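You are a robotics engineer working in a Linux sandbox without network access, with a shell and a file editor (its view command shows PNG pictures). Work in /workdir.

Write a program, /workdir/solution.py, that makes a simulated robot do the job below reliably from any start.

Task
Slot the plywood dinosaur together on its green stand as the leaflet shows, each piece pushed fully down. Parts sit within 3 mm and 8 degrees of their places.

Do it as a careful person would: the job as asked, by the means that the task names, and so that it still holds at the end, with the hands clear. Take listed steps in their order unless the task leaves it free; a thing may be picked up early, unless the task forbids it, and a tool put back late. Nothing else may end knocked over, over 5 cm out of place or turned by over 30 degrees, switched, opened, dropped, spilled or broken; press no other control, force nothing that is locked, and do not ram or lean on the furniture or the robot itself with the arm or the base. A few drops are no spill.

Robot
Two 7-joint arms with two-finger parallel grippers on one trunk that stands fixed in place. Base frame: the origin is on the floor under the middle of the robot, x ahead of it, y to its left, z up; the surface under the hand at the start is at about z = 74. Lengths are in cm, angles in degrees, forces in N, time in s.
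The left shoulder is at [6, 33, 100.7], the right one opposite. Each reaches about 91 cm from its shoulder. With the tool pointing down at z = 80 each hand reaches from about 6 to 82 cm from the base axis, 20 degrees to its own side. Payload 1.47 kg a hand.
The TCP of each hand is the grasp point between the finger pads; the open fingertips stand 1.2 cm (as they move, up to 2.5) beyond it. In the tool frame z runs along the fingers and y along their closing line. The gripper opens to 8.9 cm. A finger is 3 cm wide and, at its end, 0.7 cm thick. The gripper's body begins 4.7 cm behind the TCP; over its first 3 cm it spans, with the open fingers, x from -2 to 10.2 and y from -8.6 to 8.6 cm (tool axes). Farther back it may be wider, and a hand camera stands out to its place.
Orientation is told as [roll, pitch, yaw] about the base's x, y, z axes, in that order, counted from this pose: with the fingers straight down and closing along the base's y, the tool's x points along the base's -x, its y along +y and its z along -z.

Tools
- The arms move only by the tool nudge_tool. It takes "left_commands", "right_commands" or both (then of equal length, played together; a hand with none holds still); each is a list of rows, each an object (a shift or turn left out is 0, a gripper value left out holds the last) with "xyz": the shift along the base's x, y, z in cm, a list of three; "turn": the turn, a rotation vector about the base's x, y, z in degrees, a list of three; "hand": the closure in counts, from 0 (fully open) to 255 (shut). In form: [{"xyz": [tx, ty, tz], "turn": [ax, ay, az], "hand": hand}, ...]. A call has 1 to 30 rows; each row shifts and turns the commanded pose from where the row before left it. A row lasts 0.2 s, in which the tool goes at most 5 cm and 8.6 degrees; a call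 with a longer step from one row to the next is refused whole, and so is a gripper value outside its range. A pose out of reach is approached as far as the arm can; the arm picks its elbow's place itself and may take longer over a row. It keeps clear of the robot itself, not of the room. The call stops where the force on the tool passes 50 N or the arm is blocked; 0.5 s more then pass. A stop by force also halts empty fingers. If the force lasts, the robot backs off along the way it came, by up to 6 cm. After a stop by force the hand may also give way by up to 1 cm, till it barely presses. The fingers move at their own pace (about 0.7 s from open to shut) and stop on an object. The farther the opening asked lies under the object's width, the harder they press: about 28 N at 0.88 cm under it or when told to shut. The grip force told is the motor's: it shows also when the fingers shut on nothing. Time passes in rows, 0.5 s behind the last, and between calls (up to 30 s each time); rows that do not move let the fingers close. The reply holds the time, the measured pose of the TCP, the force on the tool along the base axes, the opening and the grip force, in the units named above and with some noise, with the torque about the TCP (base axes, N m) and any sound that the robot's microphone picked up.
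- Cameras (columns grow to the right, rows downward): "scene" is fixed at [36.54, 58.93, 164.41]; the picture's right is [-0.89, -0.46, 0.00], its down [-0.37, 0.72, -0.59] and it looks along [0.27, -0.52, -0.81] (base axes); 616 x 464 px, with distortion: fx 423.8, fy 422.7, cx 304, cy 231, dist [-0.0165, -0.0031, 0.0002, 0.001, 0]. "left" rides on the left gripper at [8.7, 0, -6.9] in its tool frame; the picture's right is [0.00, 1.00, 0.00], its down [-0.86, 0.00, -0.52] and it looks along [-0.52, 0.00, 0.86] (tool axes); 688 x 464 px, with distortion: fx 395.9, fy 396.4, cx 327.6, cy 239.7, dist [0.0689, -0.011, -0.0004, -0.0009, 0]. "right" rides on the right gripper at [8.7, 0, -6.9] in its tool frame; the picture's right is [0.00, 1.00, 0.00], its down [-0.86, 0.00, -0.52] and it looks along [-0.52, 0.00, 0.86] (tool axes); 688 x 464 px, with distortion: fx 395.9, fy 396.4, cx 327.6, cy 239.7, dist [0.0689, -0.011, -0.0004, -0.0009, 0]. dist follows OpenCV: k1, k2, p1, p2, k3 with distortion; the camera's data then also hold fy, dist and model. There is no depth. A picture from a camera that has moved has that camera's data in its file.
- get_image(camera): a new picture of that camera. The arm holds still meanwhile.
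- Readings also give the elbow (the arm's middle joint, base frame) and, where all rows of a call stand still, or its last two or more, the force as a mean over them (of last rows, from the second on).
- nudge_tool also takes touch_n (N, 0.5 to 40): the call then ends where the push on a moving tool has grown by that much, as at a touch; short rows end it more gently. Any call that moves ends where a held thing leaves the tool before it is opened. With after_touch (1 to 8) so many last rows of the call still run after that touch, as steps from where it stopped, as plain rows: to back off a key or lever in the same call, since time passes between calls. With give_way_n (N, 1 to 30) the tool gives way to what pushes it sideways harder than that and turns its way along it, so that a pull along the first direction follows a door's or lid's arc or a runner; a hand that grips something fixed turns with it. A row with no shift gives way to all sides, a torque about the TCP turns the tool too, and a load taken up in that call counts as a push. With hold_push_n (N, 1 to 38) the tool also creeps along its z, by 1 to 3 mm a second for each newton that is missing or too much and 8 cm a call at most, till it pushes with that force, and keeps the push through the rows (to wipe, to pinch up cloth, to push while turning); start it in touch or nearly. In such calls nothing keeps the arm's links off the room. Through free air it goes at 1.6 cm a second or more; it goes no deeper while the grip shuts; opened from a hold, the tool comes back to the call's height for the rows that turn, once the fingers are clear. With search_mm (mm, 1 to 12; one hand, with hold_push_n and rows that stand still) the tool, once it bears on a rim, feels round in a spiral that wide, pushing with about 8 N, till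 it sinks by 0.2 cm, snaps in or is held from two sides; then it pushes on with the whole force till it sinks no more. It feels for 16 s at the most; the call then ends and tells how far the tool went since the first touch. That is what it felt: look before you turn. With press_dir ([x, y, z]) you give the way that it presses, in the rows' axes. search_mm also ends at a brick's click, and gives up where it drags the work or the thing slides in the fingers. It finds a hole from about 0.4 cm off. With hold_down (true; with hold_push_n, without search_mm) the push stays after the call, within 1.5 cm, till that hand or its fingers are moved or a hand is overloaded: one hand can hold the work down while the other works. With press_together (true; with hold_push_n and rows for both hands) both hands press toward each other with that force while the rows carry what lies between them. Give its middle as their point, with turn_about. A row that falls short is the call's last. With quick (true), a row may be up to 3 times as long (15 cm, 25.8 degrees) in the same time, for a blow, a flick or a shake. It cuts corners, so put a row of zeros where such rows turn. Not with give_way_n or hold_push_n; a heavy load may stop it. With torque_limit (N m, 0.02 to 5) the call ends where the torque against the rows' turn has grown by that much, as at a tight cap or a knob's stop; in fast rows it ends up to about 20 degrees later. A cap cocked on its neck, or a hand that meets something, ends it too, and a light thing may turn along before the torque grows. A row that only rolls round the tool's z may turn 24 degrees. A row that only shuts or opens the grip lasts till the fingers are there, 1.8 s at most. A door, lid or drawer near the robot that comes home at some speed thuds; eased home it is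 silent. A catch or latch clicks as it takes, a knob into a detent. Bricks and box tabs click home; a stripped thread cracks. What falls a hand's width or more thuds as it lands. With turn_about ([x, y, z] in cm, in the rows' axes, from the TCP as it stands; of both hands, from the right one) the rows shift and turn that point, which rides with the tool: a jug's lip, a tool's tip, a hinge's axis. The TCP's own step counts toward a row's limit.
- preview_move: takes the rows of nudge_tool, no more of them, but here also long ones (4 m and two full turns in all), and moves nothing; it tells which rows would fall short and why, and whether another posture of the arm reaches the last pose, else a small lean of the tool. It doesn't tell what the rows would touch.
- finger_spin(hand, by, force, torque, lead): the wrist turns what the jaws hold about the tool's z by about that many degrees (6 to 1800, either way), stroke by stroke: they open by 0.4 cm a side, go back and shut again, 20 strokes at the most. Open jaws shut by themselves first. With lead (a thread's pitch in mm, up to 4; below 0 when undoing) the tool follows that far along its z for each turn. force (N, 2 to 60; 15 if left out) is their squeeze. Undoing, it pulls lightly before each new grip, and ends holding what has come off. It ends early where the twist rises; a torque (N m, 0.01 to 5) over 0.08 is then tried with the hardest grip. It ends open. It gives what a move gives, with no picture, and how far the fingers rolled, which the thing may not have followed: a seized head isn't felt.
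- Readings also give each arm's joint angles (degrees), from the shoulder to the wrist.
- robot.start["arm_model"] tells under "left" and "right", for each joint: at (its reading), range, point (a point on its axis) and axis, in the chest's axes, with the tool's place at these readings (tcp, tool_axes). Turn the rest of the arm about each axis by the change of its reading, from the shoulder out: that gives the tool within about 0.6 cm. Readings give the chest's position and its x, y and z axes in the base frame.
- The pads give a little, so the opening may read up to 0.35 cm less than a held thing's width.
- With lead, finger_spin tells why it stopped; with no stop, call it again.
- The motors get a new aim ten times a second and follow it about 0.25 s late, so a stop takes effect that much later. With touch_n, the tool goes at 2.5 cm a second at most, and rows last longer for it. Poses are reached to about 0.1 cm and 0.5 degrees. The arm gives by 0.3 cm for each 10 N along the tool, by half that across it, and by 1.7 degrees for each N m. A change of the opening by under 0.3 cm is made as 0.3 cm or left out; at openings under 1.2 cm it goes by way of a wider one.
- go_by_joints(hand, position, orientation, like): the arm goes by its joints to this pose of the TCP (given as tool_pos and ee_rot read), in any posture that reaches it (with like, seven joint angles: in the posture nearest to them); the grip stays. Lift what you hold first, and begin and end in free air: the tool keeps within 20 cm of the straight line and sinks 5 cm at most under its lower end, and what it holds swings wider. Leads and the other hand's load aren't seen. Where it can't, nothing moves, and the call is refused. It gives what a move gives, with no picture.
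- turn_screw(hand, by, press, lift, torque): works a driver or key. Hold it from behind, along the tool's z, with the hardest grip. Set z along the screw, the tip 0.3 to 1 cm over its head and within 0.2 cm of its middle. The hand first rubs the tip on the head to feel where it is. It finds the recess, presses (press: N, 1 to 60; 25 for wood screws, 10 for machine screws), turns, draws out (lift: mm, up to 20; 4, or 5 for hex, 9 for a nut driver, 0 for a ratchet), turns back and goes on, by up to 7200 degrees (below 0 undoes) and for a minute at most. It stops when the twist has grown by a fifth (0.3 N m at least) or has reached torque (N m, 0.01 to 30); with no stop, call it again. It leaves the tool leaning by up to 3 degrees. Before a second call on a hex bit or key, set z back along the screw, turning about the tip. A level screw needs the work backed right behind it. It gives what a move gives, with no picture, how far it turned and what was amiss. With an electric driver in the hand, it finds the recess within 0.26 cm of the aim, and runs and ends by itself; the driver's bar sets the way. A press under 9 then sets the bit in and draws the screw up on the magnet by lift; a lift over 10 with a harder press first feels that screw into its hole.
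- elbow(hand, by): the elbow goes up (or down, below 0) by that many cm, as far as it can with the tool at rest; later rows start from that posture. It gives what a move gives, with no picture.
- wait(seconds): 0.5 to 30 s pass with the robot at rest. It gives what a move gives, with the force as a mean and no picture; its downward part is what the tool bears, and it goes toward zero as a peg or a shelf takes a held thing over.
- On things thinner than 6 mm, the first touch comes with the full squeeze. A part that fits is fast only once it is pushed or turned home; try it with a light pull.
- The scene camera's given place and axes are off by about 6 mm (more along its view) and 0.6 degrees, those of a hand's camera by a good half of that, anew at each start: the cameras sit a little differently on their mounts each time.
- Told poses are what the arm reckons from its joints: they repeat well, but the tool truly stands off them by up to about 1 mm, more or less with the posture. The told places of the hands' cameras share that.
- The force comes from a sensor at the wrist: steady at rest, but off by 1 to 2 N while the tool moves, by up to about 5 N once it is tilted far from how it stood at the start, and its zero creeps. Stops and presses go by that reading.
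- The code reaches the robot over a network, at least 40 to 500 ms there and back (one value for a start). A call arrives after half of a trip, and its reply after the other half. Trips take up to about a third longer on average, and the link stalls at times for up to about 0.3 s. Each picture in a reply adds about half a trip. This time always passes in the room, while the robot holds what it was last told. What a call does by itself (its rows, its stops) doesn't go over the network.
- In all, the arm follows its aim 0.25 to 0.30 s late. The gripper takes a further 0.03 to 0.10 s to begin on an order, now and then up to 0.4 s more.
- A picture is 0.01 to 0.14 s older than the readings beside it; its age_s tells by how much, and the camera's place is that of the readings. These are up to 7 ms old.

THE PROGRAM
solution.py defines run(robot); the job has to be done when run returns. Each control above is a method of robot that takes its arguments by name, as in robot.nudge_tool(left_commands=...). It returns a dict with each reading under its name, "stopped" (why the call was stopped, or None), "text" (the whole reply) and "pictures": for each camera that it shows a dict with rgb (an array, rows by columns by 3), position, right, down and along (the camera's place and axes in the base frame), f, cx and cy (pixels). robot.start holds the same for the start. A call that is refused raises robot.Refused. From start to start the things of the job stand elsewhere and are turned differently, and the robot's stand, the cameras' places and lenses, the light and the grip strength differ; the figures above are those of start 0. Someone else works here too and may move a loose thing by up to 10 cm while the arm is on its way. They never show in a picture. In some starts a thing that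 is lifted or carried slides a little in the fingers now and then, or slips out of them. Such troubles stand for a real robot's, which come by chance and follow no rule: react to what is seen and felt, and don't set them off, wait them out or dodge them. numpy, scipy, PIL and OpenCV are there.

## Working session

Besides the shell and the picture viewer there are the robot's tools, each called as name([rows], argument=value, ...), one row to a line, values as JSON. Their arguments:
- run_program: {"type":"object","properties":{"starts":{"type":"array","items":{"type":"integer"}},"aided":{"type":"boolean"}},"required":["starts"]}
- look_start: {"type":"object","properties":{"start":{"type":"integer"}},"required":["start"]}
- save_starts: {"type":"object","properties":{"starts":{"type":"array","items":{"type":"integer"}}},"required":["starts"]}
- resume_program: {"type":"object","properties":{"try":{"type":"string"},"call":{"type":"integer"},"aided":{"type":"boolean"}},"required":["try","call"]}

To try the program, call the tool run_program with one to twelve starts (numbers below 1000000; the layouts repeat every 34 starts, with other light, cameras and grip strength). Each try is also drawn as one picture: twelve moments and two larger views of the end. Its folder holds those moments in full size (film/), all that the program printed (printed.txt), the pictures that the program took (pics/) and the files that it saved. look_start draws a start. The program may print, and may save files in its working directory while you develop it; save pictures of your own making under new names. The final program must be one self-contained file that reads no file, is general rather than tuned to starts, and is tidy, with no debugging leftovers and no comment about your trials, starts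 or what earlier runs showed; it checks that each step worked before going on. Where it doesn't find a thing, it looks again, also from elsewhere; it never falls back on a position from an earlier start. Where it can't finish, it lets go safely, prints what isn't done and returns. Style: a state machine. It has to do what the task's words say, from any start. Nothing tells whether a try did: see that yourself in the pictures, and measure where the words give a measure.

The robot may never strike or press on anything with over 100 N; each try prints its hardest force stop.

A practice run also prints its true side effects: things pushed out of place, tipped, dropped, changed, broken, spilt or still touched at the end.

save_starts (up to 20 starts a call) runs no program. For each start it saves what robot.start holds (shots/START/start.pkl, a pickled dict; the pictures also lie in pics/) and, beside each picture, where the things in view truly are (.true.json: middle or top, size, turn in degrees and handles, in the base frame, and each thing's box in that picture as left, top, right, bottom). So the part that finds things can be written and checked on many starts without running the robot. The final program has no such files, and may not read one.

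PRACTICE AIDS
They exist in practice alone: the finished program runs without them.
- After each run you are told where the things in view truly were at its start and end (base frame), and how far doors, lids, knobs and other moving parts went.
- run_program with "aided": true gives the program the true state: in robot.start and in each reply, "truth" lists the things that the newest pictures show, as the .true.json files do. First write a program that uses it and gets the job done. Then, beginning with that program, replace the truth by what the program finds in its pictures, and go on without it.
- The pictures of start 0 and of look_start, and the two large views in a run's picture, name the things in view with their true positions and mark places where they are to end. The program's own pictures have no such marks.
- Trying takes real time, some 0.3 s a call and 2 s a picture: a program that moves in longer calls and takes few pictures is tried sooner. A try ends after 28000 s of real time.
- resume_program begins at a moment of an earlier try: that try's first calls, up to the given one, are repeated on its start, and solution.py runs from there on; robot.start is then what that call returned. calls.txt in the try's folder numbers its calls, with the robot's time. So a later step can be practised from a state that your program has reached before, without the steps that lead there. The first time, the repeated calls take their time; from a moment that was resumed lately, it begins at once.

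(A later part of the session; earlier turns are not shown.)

```bash
cd /workdir && cat src/30_vision.py src/40_arm.py
```

```text
# ---------------------------------------------------------------- fitting shapes to pictures

class View:
    """A picture, its camera's place, and the bodies that may stand in front of the lens."""

    def __init__(self, picture, chain, white, blinds=()):
        self.chain, self.blinds = chain, list(blinds)
        self.focal = np.array([picture["f"], picture.get("fy", picture["f"])])
        self.centre = np.array([picture["cx"], picture["cy"]])
        self.lens = np.array(picture.get("dist", np.zeros(5)), float)
        self.rgb = cv2.GaussianBlur(np.asarray(picture["rgb"], np.float32) / np.float32(white), (0, 0), 0.7)
        self.size = np.array(self.rgb.shape[1::-1])
        self.masks = {}

    @property
    def T(self):
        return chained(self.chain)

    def match(self, colour, pixels):
        """How well the pixels have that colour, from 0 to 1."""
        if colour not in self.masks:
            hue, tolerance, least, most = COLOURS[colour]
            h, s, v = cv2.split(cv2.cvtColor(self.rgb, cv2.COLOR_RGB2HSV))
            fits = np.clip(2 - np.abs(wrap(h - hue)) / tolerance, 0, 1)
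            fits *= np.clip(1 + np.minimum(s - least, most - s) / 0.12, 0, 1)
            self.masks[colour] = np.uint8(255 * fits * np.clip(v / 10 - 1, 0, 1))
        return self.sample(self.masks[colour], pixels) / np.float32(255)

    def project(self, points):
        """Pixels of points of the base frame; far outside the picture for those not in view."""
        local = apply(inverse(self.T), points)
        depth = np.maximum(local[..., 2], 0.5)
        x, y = local[..., 0] / depth, local[..., 1] / depth
        k1, k2, p1, p2, k3 = self.lens
        r2 = np.minimum(x * x + y * y, 2)
        gain = 1 + r2 * (k1 + r2 * (k2 + r2 * k3))
        bent = np.stack([x * gain + 2 * p1 * x * y + p2 * (r2 + 2 * x * x),
                         y * gain + 2 * p2 * x * y + p1 * (r2 + 2 * y * y)], -1)
        return np.where(((r2 < 2) & (depth > 0.5))[..., None], bent * self.focal + self.centre, -1000)

    def shows(self, pixels, border=0):
        return ((pixels >= border) & (pixels <= self.size - 1 - border)).all(-1)

    def distance(self, point):
        """From the camera to the point; infinite if that is outside the picture."""
        return math.dist(self.T[:3, 3], point) if self.shows(self.project(point)) else math.inf

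    @staticmethod
    def sample(image, pixels):
        return cv2.remap(image, pixels.astype(np.float32), None, cv2.INTER_LINEAR, borderMode=cv2.BORDER_REPLICATE)

    def unhidden(self, points, bodies, margin=0.1):
        seen = np.ones(len(points), bool)
        eye = self.T[:3, 3]
        for body in [*bodies, *self.blinds]:
            back = inverse(body.T)
            seen[seen] = ~body.shape.hides(apply(back, points[seen]), apply(back, eye), margin)
        return seen


class Edges:
    """The edges of one body that one view should show, and the picture's edges near them."""

    def __init__(self, view, body, others, reach):
        self.view, self.body = view, body
        shape, T = body.shape, body.T
        eye = apply(inverse(T), view.T[:3, 3])
        sight = eye - shape.points
        far = np.linalg.norm(sight, axis=1)
        sight /= far[:, None]
        facing_a, facing_b = np.sum(sight * shape.normals_a, 1), np.sum(sight * shape.normals_b, 1)
        outline = (facing_a > 0) != (facing_b > 0)
        rim_pixels = facing_b * (shape.high[2] - shape.low[2]) * view.focal[0] / far
        blurred = (shape.tangents[:, 2] == 0) & (rim_pixels > 0.7) & (rim_pixels < 2.5)
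        crease = (facing_a > 0) & (rim_pixels > 2.5) & shape.sharp
        keep = np.flatnonzero((outline | crease) & ~blurred & (np.abs(np.sum(sight * shape.tangents, 1)) < 0.97))
        keep = keep[view.shows(view.project(apply(T, shape.points[keep])), 4)]
        lifted = shape.points[keep] + 0.03 * (shape.normals_a[keep] + shape.normals_b[keep])
        keep = keep[~shape.hides(lifted, eye, -0.025)]
        keep = keep[view.unhidden(apply(T, shape.points[keep]), [b for b in others if b is not body])]
        self.points, self.outline = shape.points[keep], outline[keep]
        self.count = len(keep)
        if self.count:
            self.pixels = view.project(apply(T, self.points))
            along = view.project(apply(T, self.points + 0.01 * shape.tangents[keep])) - self.pixels
            along /= np.linalg.norm(along, axis=1, keepdims=True)
            self.across = along[:, ::-1] * (1, -1)
            inward = -0.01 * (shape.normals_a[keep] + shape.normals_b[keep])
            inward = view.project(apply(T, self.points + inward)) - self.pixels
            self.across[np.sum(inward * self.across, 1) > 0] *= -1
            self._find_steps(along, int(reach) + 4)

    def _find_steps(self, along, reach):
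        """Steps of colour on a line across each edge point: where they lie and how likely they are."""
        offsets = np.arange(-reach, reach + 1)
        lines = self.pixels[:, None] + offsets[:, None] * self.across[:, None]
        rgb = sum(self.view.sample(self.view.rgb, lines + k * along[:, None]) for k in (-1.5, 0, 1.5)) / 3
        slope = np.linalg.norm(rgb[:, 2:] - rgb[:, :-2], axis=2)
        before, here, after = slope[:, :-2], slope[:, 1:-1], slope[:, 2:]
        peak = (here >= before) & (here > after)
        self.steps = offsets[2:-2] + peak * 0.5 * (after - before) / np.maximum(2 * here - before - after, 1e-6)
        contrast = here / (rgb[:, 2:-2].mean(2) + 30)
        match = self.view.match(self.body.shape.colour, lines)
        inside, outside = match[:, :-4], match[:, 4:]
        suits = np.where(self.outline[:, None], (0.05 + 0.95 * inside) * (1 - 0.6 * outside),
                         0.05 + 0.6 * np.minimum(inside, outside))
        self.likely = peak * np.clip((contrast - 0.04) / 0.16, 0, 1) * suits

    def moved(self, points):
        return np.sum((self.view.project(points) - self.pixels) * self.across, 1)

    def errors(self, spread):
        """For each point, the pixels to the edge that it most likely belongs to, and a weight."""
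        to_steps = self.steps - self.moved(apply(self.body.T, self.points))[:, None]
        votes = self.likely * np.exp(-0.5 * (to_steps / spread) ** 2)
        total = votes.sum(1)
        return np.sum(votes * to_steps, 1) / (total + 1e-9), total / (total + 0.15)

    def jacobian(self, free):
        points = apply(self.body.T, self.points)
        moved = self.moved(points)
        slope = np.stack([(self.moved(points + 1e-3 * axis) - moved) * 1e3 for axis in np.eye(3)], 1)
        columns = np.zeros((self.count, len(free), 6))
        for chain, sign in ((self.body.chain, 1), (self.view.chain, -1)):
            T = np.eye(4)
            for link in chain:
                axes = (T @ link.base)[:3, :3]
                T = T @ link.T
                if link in free:
                    twist = np.hstack([slope @ axes, np.cross(points - T[:3, 3], slope) @ axes])
                    columns[:, free.index(link)] += sign * twist * link.sigma
        return columns.reshape(self.count, -1)


def edges_in(shots, reach):
    found = [Edges(view, body, [*bodies, *others], reach) for view, bodies, others in shots for body in bodies]
    return [edges for edges in found if edges.count]


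def fit(shots, free, reaches=(8, 4, 2)):
    """Moves the free links till the bodies' edges lie on those in the pictures.

    Each shot is (view, bodies to fit, other bodies that may hide them).
    """
    for reach in reaches:
        found = edges_in(shots, reach)
        for spread in np.array([0.6, 0.5, 0.4, 0.35]) * reach:
            spread = max(spread, 0.8)
            normal = np.eye(6 * len(free))
            pull = -np.concatenate([link.change for link in free])
            for edges in found:
                errors, weights = edges.errors(spread)
                jacobian = edges.jacobian(free)
                weighted = jacobian.T * (weights / (1 + spread ** 2))
                normal += weighted @ jacobian
                pull += weighted @ errors
            for link, step in zip(free, np.linalg.solve(normal, pull).reshape(-1, 6)):
                link.step(step)


def agreement(shots):
    """The share of the bodies' outlines that the pictures show where they should be."""
    weights = [edges.errors(1.0)[1][edges.outline] for edges in edges_in(shots, 2)]
    return sum(np.sum(w > 0.4) for w in weights) / (sum(len(w) for w in weights) + 5)


# ---------------------------------------------------------------- the arms

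DOWN = turn("y", 180)
TIP = 2.5
FULL_OPENING = 8.9
WRIST_BEHIND, WRIST_ASIDE, LONGEST_STRETCH = 24.7, 7.6, 63.3
ROW_CM, ROW_DEGREES, ROWS_A_CALL = 4.0, 8.0, 30
FINEST_SHIFT, FINEST_TURN = 0.1, 0.5

# The hand: fingers as seen along the tool's x (from the pad's lower edge), the rest as seen along its y.
ALONG_X = pose(rot=[[0, 0, 1], [1, 0, 0], [0, 1, 0]])
FINGER = [Shape([[(0, 0), (0.72, 0), (0.72, -4), (0, -4)]], -1.6, 1.6, None),
          Shape([[(0.7, -1.3), (1.45, -1.3), (1.45, -4), (0.7, -4)]], -0.9, 0.9, None),
          Shape([[(0, -3.9), (1.7, -3.9), (3.5, -5.7), (4.4, -8), (4.4, -10), (0, -10)]], -1.9, 1.9, None, 0.5)]
PALM = [Shape([[(-2, -4.7), (2, -4.7), (4.5, -9), (4.5, -28), (-6.5, -28), (-6.5, -11), (-2, -7.7)]], -5, 5, None, 0.6),
        Shape([[(7, -7.5), (10.2, -5.6), (12, -8.7), (4, -17), (4, -12)]], -2, 2, None, 0.6)]


def tip_length(opening):
    """How far the fingertips stand beyond the TCP."""
    return TIP - 5.5 + math.sqrt(5.5 ** 2 - (opening / 2 - 0.85) ** 2)


def finger_bodies(T, opening):
    return [Body(shape, Link(T @ turn("z", side) @ shift(0, opening / 2, tip_length(opening)) @ ALONG_X))
            for side in (0, 180) for shape in FINGER]


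def hand_bodies(T, opening):
    return finger_bodies(T, opening) + [Body(shape, Link(T @ UPRIGHT)) for shape in PALM]


def clamped(T):
    """A piece's pose in the tool's frame once the pads have pressed it flat between them."""
    normal = np.array([0, math.copysign(1, T[1, 2]), 0])
    across = T[:3, 0] * (1, 0, 1) / math.hypot(T[0, 0], T[2, 0])
    return pose(T[:3, 3] * (1, 0, 1), np.column_stack([across, np.cross(normal, across), normal]))


def pointing_down(T):
    """The nearest tool pose with the fingers straight down."""
    level = T @ DOWN
    return shift(*T[:3, 3]) @ turn("z", bearing((level[0, 0] + level[1, 1], level[1, 0] - level[0, 1]))) @ DOWN


def camera_pose(picture):
    u, _, vt = np.linalg.svd(np.array([picture["right"], picture["down"], picture["along"]]).T)
    return pose(picture["position"], u @ vt)


def colour_cast(rgb):
    """The colour that the camera gives to grey, from the table and the other pale things."""
    pixels = np.asarray(rgb, float)[::4, ::4].reshape(-1, 3) + 1
    cast = np.ones(3)
    for most in (0.3, 0.15):
        even = pixels / cast
        pale = pixels[(even.min(1) > (1 - most) * even.max(1)) & (even.max(1) > np.percentile(even.max(1), 25))]
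        if len(pale) > 200:
            cast = np.median(pale / pale.mean(1, keepdims=True), 0)
    return cast


class Trouble(Exception):
    """A step did not go as it should."""


class Arm:
    """One arm with its gripper and camera."""

    def __init__(self, robot, side):
        self.robot, self.side = robot, side
        self.sign = 1 if side == "left" else -1
        start = robot.start
        chest = pose(start["chest position"], np.array(start["chest axes"]).T)
        self.shoulder = apply(chest, start["arm_model"][side]["point"][0])
        self.link = Link(np.eye(4))
        self.other, self.holding = None, False
        self._read(start)
        picture = start["pictures"][side]
        self.white = colour_cast(picture["rgb"])
        self.mounts = [inverse(self.T) @ camera_pose(picture)]
        self.mount = self.mounts[0]
        self.mount_error = Link(np.eye(4), (0.25,) * 6)

    @property
    def T(self):
        return self.link.T

    def _read(self, reply):
        def value(name):
            return reply[f"{self.side}_{name}"]
        attitude = Rotation.from_euler("xyz", value("ee_rot"), degrees=True).as_matrix()
        self.link.reset(pose(value("tool_pos"), attitude) @ DOWN, (0,) * 6)
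        self.opening, self.joints = value("grip_width"), value("joint angles")

    def _call(self, tool, **arguments):
        """Runs one of the robot's moves and checks that neither hand has lost its piece; False if it was stopped."""
        reply = tool(**arguments)
        self._read(reply)
        for arm in (self, self.other):
            has_left = all(words in str(reply["stopped"]) for words in (f"{arm.side} hand", "left the tool"))
            if arm.holding and (has_left or reply[f"{arm.side}_grip_width"] < PLY / 2):
                arm.holding = False
                arm._read(reply)
                raise Trouble(f"the piece slipped out of the {arm.side} hand")
        return not reply["stopped"]

    # Seeing

    def look(self):
        picture = self.robot.get_image(camera=self.side)["pictures"][self.side]
        camera = camera_pose(picture)
        self.mounts.append(inverse(self.T) @ camera)
        mounts = np.array(self.mounts)
        self.mount = pose(mounts[:, :3, 3].mean(0), Rotation.from_matrix(mounts[:, :3, :3]).mean().as_matrix())
        self.link.reset(camera @ inverse(self.mount), (0,) * 6)
        return View(picture, (Link(camera, (0.06,) * 6), self.mount_error), self.white,
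                    finger_bodies(self.T, self.opening))

    def sighting(self, point, distance, heading, tilt):
        """The tool pose at which the camera looks at the point. Tilt leans the tool away from the camera's side."""
        T = turn("z", heading) @ turn("y", tilt) @ DOWN
        return shift(*(point - apply(T @ self.mount, (0, 0, distance)))) @ T

    # Reaching

    def stretch(self, T):
        """From the shoulder to the wrist (cm), and how far the last joint is off its middle (degrees)."""
        to_wrist = (0, 0, -WRIST_BEHIND) - apply(inverse(T), self.shoulder)
        return math.hypot(math.hypot(*to_wrist[:2]) - WRIST_ASIDE, to_wrist[2]), bearing(to_wrist)

    def reaches(self, T, spare=0):
        length, roll = self.stretch(T)
        return 25 < length < LONGEST_STRETCH - spare and abs(roll) < 145

    def strain(self, T):
        length, roll = self.stretch(T)
        return (max(0, length - 56) / 6) ** 2 + (roll / 120) ** 2

    def is_wound_up(self):
        return max(abs(angle) for angle in self.joints[0:5:2]) > 120 or abs(self.joints[6]) > 165

    def outline(self, T):
        """Points along the middle of the hand, its camera and the forearm, with the tool at T."""
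        hand = apply(T, [(0, 0, 0), (0, 0, -8), (9, 0, -8), (0, 0, -16), (0, 0, -WRIST_BEHIND)])
        return np.vstack([hand, np.linspace(hand[-1], self.shoulder + (0, 0, 29), 8)])

    def room(self, T):
        """How far this arm's middle line, with the tool at T, is from that of the other arm."""
        return np.linalg.norm(self.outline(T)[:, None] - self.other.outline(self.other.T), axis=-1).min()

    def way(self, start, target):
        """Poses on the straight way between two poses, turning the way round that the last joint allows."""
        def heading(T):
            about = bearing(apply(T, (0, 0, -WRIST_BEHIND)) - self.shoulder) + 180 + self.stretch(T)[1]
            return about + wrap(bearing(-pointing_down(T)[:, 0]) - about)
        first, last = heading(start), heading(target)
        lean, end = (turn("z", -first) @ start)[:3, :3], (turn("z", -last) @ target)[:3, :3]
        swing = rot_vector(end @ lean.T)
        count = 2 + int(max(gap(start, target)[0] / 2, abs(last - first) / 5, np.linalg.norm(swing) / 0.1))
        return [shift(*(start[:3, 3] + t * (target - start)[:3, 3])) @ turn("z", first + t * (last - first))
                @ pose(rot=rot_matrix(t * swing) @ lean) for t in np.linspace(0, 1, count)]

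    # Moving

    def nudge(self, rows, **options):
        return self._call(self.robot.nudge_tool, **{f"{self.side}_commands": rows}, **options)

    def _rows(self, poses, step, step_degrees):
        poses = [self.T, *poses]
        gaps = np.array([gap(a, b) for a, b in zip(poses, poses[1:])]) / (step, step_degrees)
        marks = np.append(0, np.cumsum(gaps.max(1) + 1e-6))
        stops = np.linspace(0, marks[-1], math.ceil(marks[-1]) + 1)
        places = np.stack([np.interp(stops, marks, [T[axis, 3] for T in poses]) for axis in range(3)], 1)
        attitudes = Slerp(marks, Rotation.from_matrix([T[:3, :3] for T in poses]))(stops)
        turns = (attitudes[1:] * attitudes[:-1].inv()).as_rotvec(degrees=True)
        return [{"xyz": xyz.tolist(), "turn": by.tolist()} for xyz, by in zip(np.diff(places, axis=0), turns)]

    def _preview(self, rows):
        return self.robot.preview_move(**{f"{self.side}_commands": rows[:ROWS_A_CALL]})["text"]

    def can_follow(self, poses):
        return "fall short" not in self._preview(self._rows(poses, 2 * ROW_CM, 2 * ROW_DEGREES))

    def has_posture_for(self, T):
        return "no clear posture" not in self._preview(self._rows([T], 2 * ROW_CM, 2 * ROW_DEGREES))

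    def move(self, *poses, step=ROW_CM, **options):
        """Goes through the poses; False where a call was stopped."""
        rows = self._rows(poses, step, ROW_DEGREES)
        return all(self.nudge(rows[i:i + ROWS_A_CALL], **options) for i in range(0, len(rows), ROWS_A_CALL))

    def move_by_joints(self, T):
        """Goes to the pose with the elbow up and no joint wound up; False where it can't."""
        length, roll = self.stretch(T)
        like = [-self.sign * bearing(apply(T, (0, 0, -WRIST_BEHIND)) - self.shoulder), 2 * length - 90, 0,
                215 - 2.4 * length, 0, 70, self.sign * roll]
        attitude = Rotation.from_matrix((T @ DOWN)[:3, :3]).as_euler("xyz", degrees=True)
        try:
            return self._call(self.robot.go_by_joints, hand=self.side, position=T[:3, 3].tolist(),
                              orientation=attitude.tolist(), like=like)
        except self.robot.Refused:
            return False

    def settle(self, target, point):
        """Takes out what is left of the error in the pose, most exactly for a point of the tool's frame."""
        for turning in (True, True, False, False, False):
            by = np.degrees(rot_vector(target[:3, :3] @ self.T[:3, :3].T))
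            by *= turning * (np.abs(by) > 0.6 * FINEST_TURN)
            off = (target - self.T)[:3, 3] if by.any() else apply(target, point) - apply(self.T, point)
            off *= np.abs(off) > np.array([0.55, 0.55, 1.5]) * FINEST_SHIFT
            if by.any() or off.any():
                self.nudge([{"xyz": np.clip(off, -1, 1).tolist(), "turn": np.clip(by, -3, 3).tolist()}])

    def rise(self, by, **options):
        return self.move(shift(z=by) @ self.T, **options)

    def advance(self, by, **options):
        return self.move(self.T @ shift(z=by), **options)

    # Gripping

    def set_opening(self, opening):
        if abs(opening - self.opening) > 0.2:
            self.nudge([{"hand": round(float(np.interp(opening, (0, 0.4, 1.6, FULL_OPENING), (255, 240, 209, 0))))}])

    def grasp(self, width):
        """Shuts the fingers; False unless they stop on something of about that width."""
        self.set_opening(0)
        self.holding = abs(self.opening - width) < 0.4 * width
        return self.holding

    def holds_faces(self):
        return self.opening < 1.4 * PLY

    def let_go(self, opening):
        self.holding = False
        self.set_opening(opening)
```

```bash
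cd /workdir && cat src/50_scene.py src/58_grips.py
```

```text
# ---------------------------------------------------------------- what is where

MAP_CELL = 0.5
MAP_X, MAP_Y = np.arange(15, 120, MAP_CELL), np.arange(-70, 105, MAP_CELL)

# How far a piece may be off its nominal pose: along and about its own x, y and z.
IN_GROOVE = (0.4, 0.02, 0.05, 1.0, 0.3, 0.05)
IN_HAND = (0.3, 0.3, 0.03, 0.3, 0.3, 3.0)
IN_PLACE = (0.03, 0.05, 0.03, 0.3, 0.2, 0.2)
AT_REST = (0.15, 0.15, 0.15, 0.7, 0.7, 0.7)
LOOSE = (0.5, 0.5, 0.5, 8, 8, 8)
FOUND, AGREES, MISSING = 0.55, 0.45, 0.3


def map_cells(points):
    return tuple(np.clip(np.rint((points[..., axis] - marks[0]) / MAP_CELL), 0, len(marks) - 1).astype(int)
                 for axis, marks in ((1, MAP_Y), (0, MAP_X)))


class TableMap:
    """The views' colours, laid onto a level plane."""

    def __init__(self, views, z, bodies=()):
        points = grid(MAP_X, MAP_Y, z)
        self.views = [(view, view.project(points)) for view in views]
        self.seen = []
        for view, pixels in self.views:
            seen = view.shows(pixels)
            seen[seen] = view.unhidden(points[seen], bodies, 0.3)
            steepness = (view.T[2, 3] - z) / np.linalg.norm(view.T[:3, 3] - points, axis=-1)
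            self.seen.append(seen * steepness ** 6)

    def share(self, colours):
        """For each cell, how surely it has one of the colours and how surely it has none."""
        total = sum(seen * np.max([view.match(colour, pixels) for colour in colours], 0)
                    for (view, pixels), seen in zip(self.views, self.seen))
        weight = sum(self.seen)
        return np.float32(total / (weight + 0.01)), np.float32((weight - total) / (weight + 0.01))

    def matches(self, colours, distance, radius, yaws, count):
        """Where an outline (given by its distance function) is best filled by the colours and not overrun."""
        has, lacks = self.share(colours)
        steps = np.arange(-round(radius / MAP_CELL), round(radius / MAP_CELL) + 1) * MAP_CELL
        around = grid(steps, steps, 0)
        scores = []
        for yaw in yaws:
            outside = distance(apply(turn("z", -yaw), around))
            inner, ring = outside < -0.1, (outside > 0.4) & (outside < 2.5)
            scores.append(sum(cv2.filter2D(image, -1, np.float32(area / area.sum()), borderType=cv2.BORDER_CONSTANT)
                              for image, area in ((has, inner), (lacks, ring))) - 1)
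        best, which = np.max(scores, 0), np.argmax(scores, 0)
        for _ in range(count):
            row, column = np.unravel_index(best.argmax(), best.shape)
            if best[row, column] > 0.3:
                yield MAP_X[column], MAP_Y[row], yaws[which[row, column]]
            cv2.circle(best, (int(column), int(row)), round(2.5 / MAP_CELL), -1, -1)


class Scene:
    """The bases and the pieces, kept up to date from pictures."""

    def __init__(self):
        self.bases, self.pieces = make_bases(), make_pieces()
        self.stand = self.bases[0]
        self.table, self.leaflet = Base("table", None, np.eye(4)), make_leaflet()
        self.backdrop = {}
        self.backbone = next(piece for piece in self.pieces if piece.name == "backbone")

    def bodies(self, without=()):
        known = [base for base in (*self.bases, self.leaflet) if base.found]
        known += [piece for piece in self.pieces if piece.holder]
        return [body for body in known if body not in without]

    def group(self, base):
        return [base] + [piece for piece in self.pieces if piece.holder is base]

    def unmounted(self):
        return [piece for piece in self.pieces if piece.holder is not self.stand]

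    def note_found(self, piece, T):
        """Books a piece that was found at T as mounted, as standing in a groove or as lying loose."""
        for way in piece.turns:
            off, askew = gap(T @ way, self.as_mounted(piece).T)
            if off < 0.25 and askew < 4:
                return piece.attach(self.stand, piece.goal, IN_PLACE)
        for base, seat in self.parking_places(piece):
            aside = apply(inverse(base.link.T @ seat), T[:3, 3])[0]
            for way in piece.turns:
                off, askew = gap(T @ way, base.link.T @ seat @ shift(aside))
                if off < 0.25 and askew < 4 and abs(aside) < 3.5:
                    return piece.attach(base, seat @ shift(aside), IN_GROOVE)
        return piece.attach(self.table, T, AT_REST)

    def as_mounted(self, piece):
        return Body(piece.shape, self.stand.link, Link(piece.goal))

    def note_backdrop(self, views):
        """Notes where on the table's plane the room has a piece's colour: floor, wall, leaflet, the table itself."""
        table = TableMap(views, TABLE_Z, self.bodies())
        for colour in {piece.shape.colour for piece in self.pieces}:
            self.backdrop[colour] = cv2.erode(table.share([colour])[1], np.ones((3, 3))) < 0.5

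    def shots(self, views, bodies):
        return [(view, bodies, self.bodies(without=bodies)) for view in views]

    def agreement(self, views, *bodies):
        return agreement(self.shots(views, bodies))

    def refit(self, views, base, held=None):
        """Fits a base, its pieces and a held piece anew, as the first view's hand reckons places.
        Tells how well the base and its pieces agree with the views."""
        base.put(*base.place, doubt=0.5)
        bodies = self.group(base) + [held] * bool(held)
        cameras = [view.chain[0] for view in views[1:]]
        fit(self.shots(views, bodies), cameras + [body.link for body in (base, held) if body], (10, 6, 3))
        fit(self.shots(views, bodies), cameras + [body.link for body in bodies], (3, 2))
        return self.agreement(views, *self.group(base))

    def refit_piece(self, views, piece):
        """Fits one piece anew, as the first view's hand reckons places. Tells how well it agrees with the views."""
        fit(self.shots(views, [piece]), [piece.link, *(view.chain[0] for view in views[1:])], (10, 6, 3, 2))
        return self.agreement(views, piece)

    def forget_missing(self, views, pieces):
        """Books the pieces that the views don't show in their places as lost, and returns them."""
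        missing = [piece for piece in pieces if piece.holder and self.agreement(views, piece) < MISSING]
        for piece in missing:
            piece.lose()
        return missing

    def find_in_hand(self, views, piece):
        """Fits a held piece, which may have slid or turned between the pads. Tells how far a point of it has moved."""
        arm, before = piece.holder, piece.T
        sigma = IN_HAND if arm.holds_faces() else LOOSE
        piece.attach(arm, piece.link.T, sigma)
        score = self.refit_piece(views, piece)
        if min(self.agreement([view], piece) for view in views) < 0.7:
            other_score, T = Search(self, views, piece).in_hand(sigma)
            if other_score > max(score, AGREES) + 0.1:
                piece.attach(arm, inverse(arm.T) @ T, sigma)
        piece.attach(arm, clamped(piece.link.T) if arm.holds_faces() else piece.link.T, sigma)
        return np.linalg.norm(apply(piece.T - before, piece.shape.points), axis=1).max()

    def find_base(self, views, base):
        """Searches the whole table for a base, with the pieces that it is known to hold."""
        length, width, height = base.size
        colours = set(COLOURS) - {"white", "stand", "green"} if base.name == "block" else [base.shape.colour]
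        twins = [other for other in self.bases if other is not base and other.found and other.name == base.name]
        before, tried = base.place, []
        for x, y, yaw in TableMap(views, TABLE_Z + height).matches(
                colours, lambda p: (np.abs(p[..., :2]) - (length / 2, width / 2)).max(-1),
                math.hypot(length, width) / 2 + 3, np.arange(0, 180, 3), 8):
            if any(math.dist((x, y), twin.place[:2]) < width - 2 for twin in twins):
                continue
            nearest = [min(views, key=lambda view: np.abs(view.project((x, y, TABLE_Z)) / view.size - 0.5).max())]
            for end in (0, 180):
                base.put(x, y, yaw + end, doubt=1)
                fit(self.shots(nearest, self.group(base)), [base.link], (10, 6, 3, 2))
                if base is not self.stand or self.head_mark_lead(views) > 0:
                    tried.append((self.agreement(nearest, *self.group(base)), base.place))
        score, place = max(tried + [(AGREES, before)])
        base.put(*place, doubt=0.5)
        base.found = base.found or score > AGREES
        return score > AGREES

    def pin_down(self, views, base):
        """Fits a base from several places around the supposed one, as a shadow or a groove can pass for its edge."""
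        supposed, (_, _, yaw), options = base.link.T, base.place, []
        for offset in ((0, 0), (0, 1.3), (0, -1.3), (1.3, 0), (-1.3, 0), (3.5, 0), (-3.5, 0)):
            base.put(*apply(supposed, (*offset, 0))[:2], yaw, doubt=1)
            fit(self.shots(views, self.group(base)), [base.link], (8, 4, 2))
            options.append((self.agreement(views, *self.group(base)), base.place))
        base.put(*max(options)[1], doubt=0.5)

    def find_leaflet(self, views):
        """Finds the leaflet by the step from bright to dark all round its front, in the view that looks farthest ahead."""
        leaflet = self.leaflet
        view = max(views, key=lambda view: apply(view.T, (0, 0, 50))[0])
        corners = apply(CROSSWISE, [(*leaflet.shape.loops[0][i], z * leaflet.shape.high[2])
                                    for i, z in ((1, -1), (0, -1), (0, 1), (1, 1))])
        rim = np.vstack([np.linspace(a, b, 12) for a, b in zip(corners, corners[1:])])
        inward = 0.04 * (corners.mean(0) - rim)
        places = grid(MAP_X[::2], MAP_Y[::2], TABLE_Z).reshape(-1, 1, 3)
        paleness = np.log(view.rgb.min(2) + 5)
        options = []
        for yaw in range(40, 141, 2):
            inner, outer = (view.project(places + apply(turn("z", yaw), rim + side * inward)) for side in (1, -1))
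            steps = np.clip(view.sample(paleness, inner) - view.sample(paleness, outer), -0.25, 0.25)
            scores = (steps * view.shows(outer)).sum(1)
            options.append((scores.max(), (*places[scores.argmax(), 0, :2], yaw)))
        leaflet.put(*max(options)[1], doubt=1)
        fit(self.shots([view], [leaflet]), [leaflet.link], (4, 2))
        leaflet.found = self.agreement([view], leaflet) > MISSING

    def head_mark_lead(self, views):
        """How much more white print the stand shows at its head end than at its tail end."""
        patch = grid(np.arange(8.5, 15, 0.1), np.arange(-1.5, 1.5, 0.1), self.stand.size[2])
        print_at = {0: [0], 180: [0]}
        for view, end in itertools.product(views, print_at):
            points = apply(self.stand.T @ turn("z", end), patch).reshape(-1, 3)
            pixels = view.project(points)
            seen = view.shows(pixels) & view.unhidden(points, self.bodies(without=[self.stand]), 0.3)
            if seen.mean() > 0.3:
                print_at[end].append(1 - view.match("stand", pixels[None, seen]).mean())
        return max(print_at[180]) - max(print_at[0])

    def find_stored(self, views, piece):
        """Finds in which groove the piece stands."""
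        options = []
        for base, seat in self.parking_places(piece):
            piece.attach(base, seat, IN_GROOVE)
            fit(self.shots(views, [piece]), [piece.link], (5, 2))
            options.append((self.agreement(views, piece), base, piece.link.T))
        score, base, T = best_of(options)
        piece.attach(base, T, IN_GROOVE)
        if score < AGREES:
            piece.lose()

    def parking_places(self, piece):
        """The free seats that the grooves offer to the piece."""
        for base in self.bases:
            if base.name == "batten" or piece is not self.backbone:
                offsets = range(-14, 15, 7) if base.name == "batten" and piece is not self.backbone else [0]
                for groove, offset, way in itertools.product(base.grooves, offsets, piece.faces):
                    if all(abs((inverse(groove) @ other.link.T)[2, 3]) > 1
                           for other in self.group(base)[1:] if other is not piece):
                        yield base, groove @ way @ shift(offset - piece.shape.middle[0])


# ---------------------------------------------------------------- grips

APPROACH_OPENING, RELEASE_OPENING = 1.6, 1.25
HALF_PAD = 1.1

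# T is the tool's pose in the piece's frame; the fingers come with the opening and stop at the width.
Grip = namedtuple("Grip", "cost T width opening", defaults=(PLY, APPROACH_OPENING))


def top_grips(piece):
    """Ways to hold a piece by its faces in the middle of its top."""
    asides = {"backbone": (0, -2.8, 2.8), "horns": (-0.8, 0.8)}.get(piece.name, (0,))
    for way, tilt, less, aside in itertools.product((np.eye(4), FLIP), range(-20, 51, 5), (0, 0.3, 0.6, 0.8, 1), asides):
        cost = (abs(tilt - 10) / 15) ** 2 + 3 * less + abs(aside) / 2
        pinch = shift(aside, piece.shape.high[1] - piece.bite + less + 1)
        yield Grip(cost, pinch @ way @ turn("z", tilt) @ UPRIGHT @ shift(z=1 - TIP))


def face_grips(piece):
    """Ways to hold a piece by its faces from any side: best where much is pinched, near its middle."""
    inner = piece.shape.inner_points(0.25, 0)
    for angle in range(0, 360, 15):
        points = apply(turn("z", -angle), inner)
        for aside, bite in itertools.product(np.arange(points[:, 0].min(), points[:, 0].max(), 0.8), (3.2, 2.0)):
            strip = points[np.abs(points[:, 0] - aside) < HALF_PAD]
            tip = strip[:, 1].max() - bite
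            pinched = strip[strip[:, 1] > tip]
            area = piece.shape.area * len(pinched) / len(points)
            if area > 1.5:
                cost = 8 / area + math.dist(pinched.mean(0), points.mean(0)) / 3
                for way in (np.eye(4), FLIP):
                    yield Grip(cost, turn("z", angle) @ shift(aside, tip) @ way @ UPRIGHT @ shift(z=-TIP))


def edge_grips(piece):
    """Ways to pinch a lying piece between two opposite edges, with the fingers' ends or with their corners."""
    points, normals = piece.shape.rim()
    middle = piece.shape.inner_points(0.25, 0).mean(0)
    for point, normal in zip(points, normals):
        widths = np.linalg.norm(points - point, axis=1) + 1e-9
        axes = (points - point) / widths[:, None]
        squareness = np.minimum(-axes @ normal, np.sum(axes * normals, 1)) * (widths > 1) * (widths < FULL_OPENING - 0.8)
        best = squareness.argmax()
        slant, width, axis = math.degrees(math.acos(min(1, squareness[best]))), widths[best], axes[best]
        if slant > 22:
            continue
        cost = (slant / 7) ** 2 + abs(np.cross(middle - point, axis)[2]) / 3 + max(0, width - 7) + 1 / width
        between = pose(point + axis * width / 2) @ turn("z", bearing(axis) - 90)
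        for face, end, side, (tilt, aside) in itertools.product(
                (np.eye(4), FLIP), (0, 180), (1, -1), ((0, 0.2), (0, 1.1), (20, 1.4), (35, 1.5), (50, 1.5))):
            T = (between @ face @ turn("z", end) @ shift(z=PLY / 2) @ turn("y", -side * tilt)
                 @ shift(-side * aside, 0, -tip_length(width)))
            yield Grip(cost + tilt / 40, T, width, min(width + 1.2, FULL_OPENING))


def is_from_above(grip):
    """Whether a piece held so can be stood upright."""
    return abs(grip.T[2, 1]) > 0.95 and grip.T[1, 2] < -0.55


def is_centred(grip, piece):
    """Whether a piece held so can be pushed into its slot without turning in the fingers."""
    return is_from_above(grip) and abs(apply(grip.T, (0, 0, TIP - 1))[0]) < max(1.2, piece.shape.radius / 5)
```

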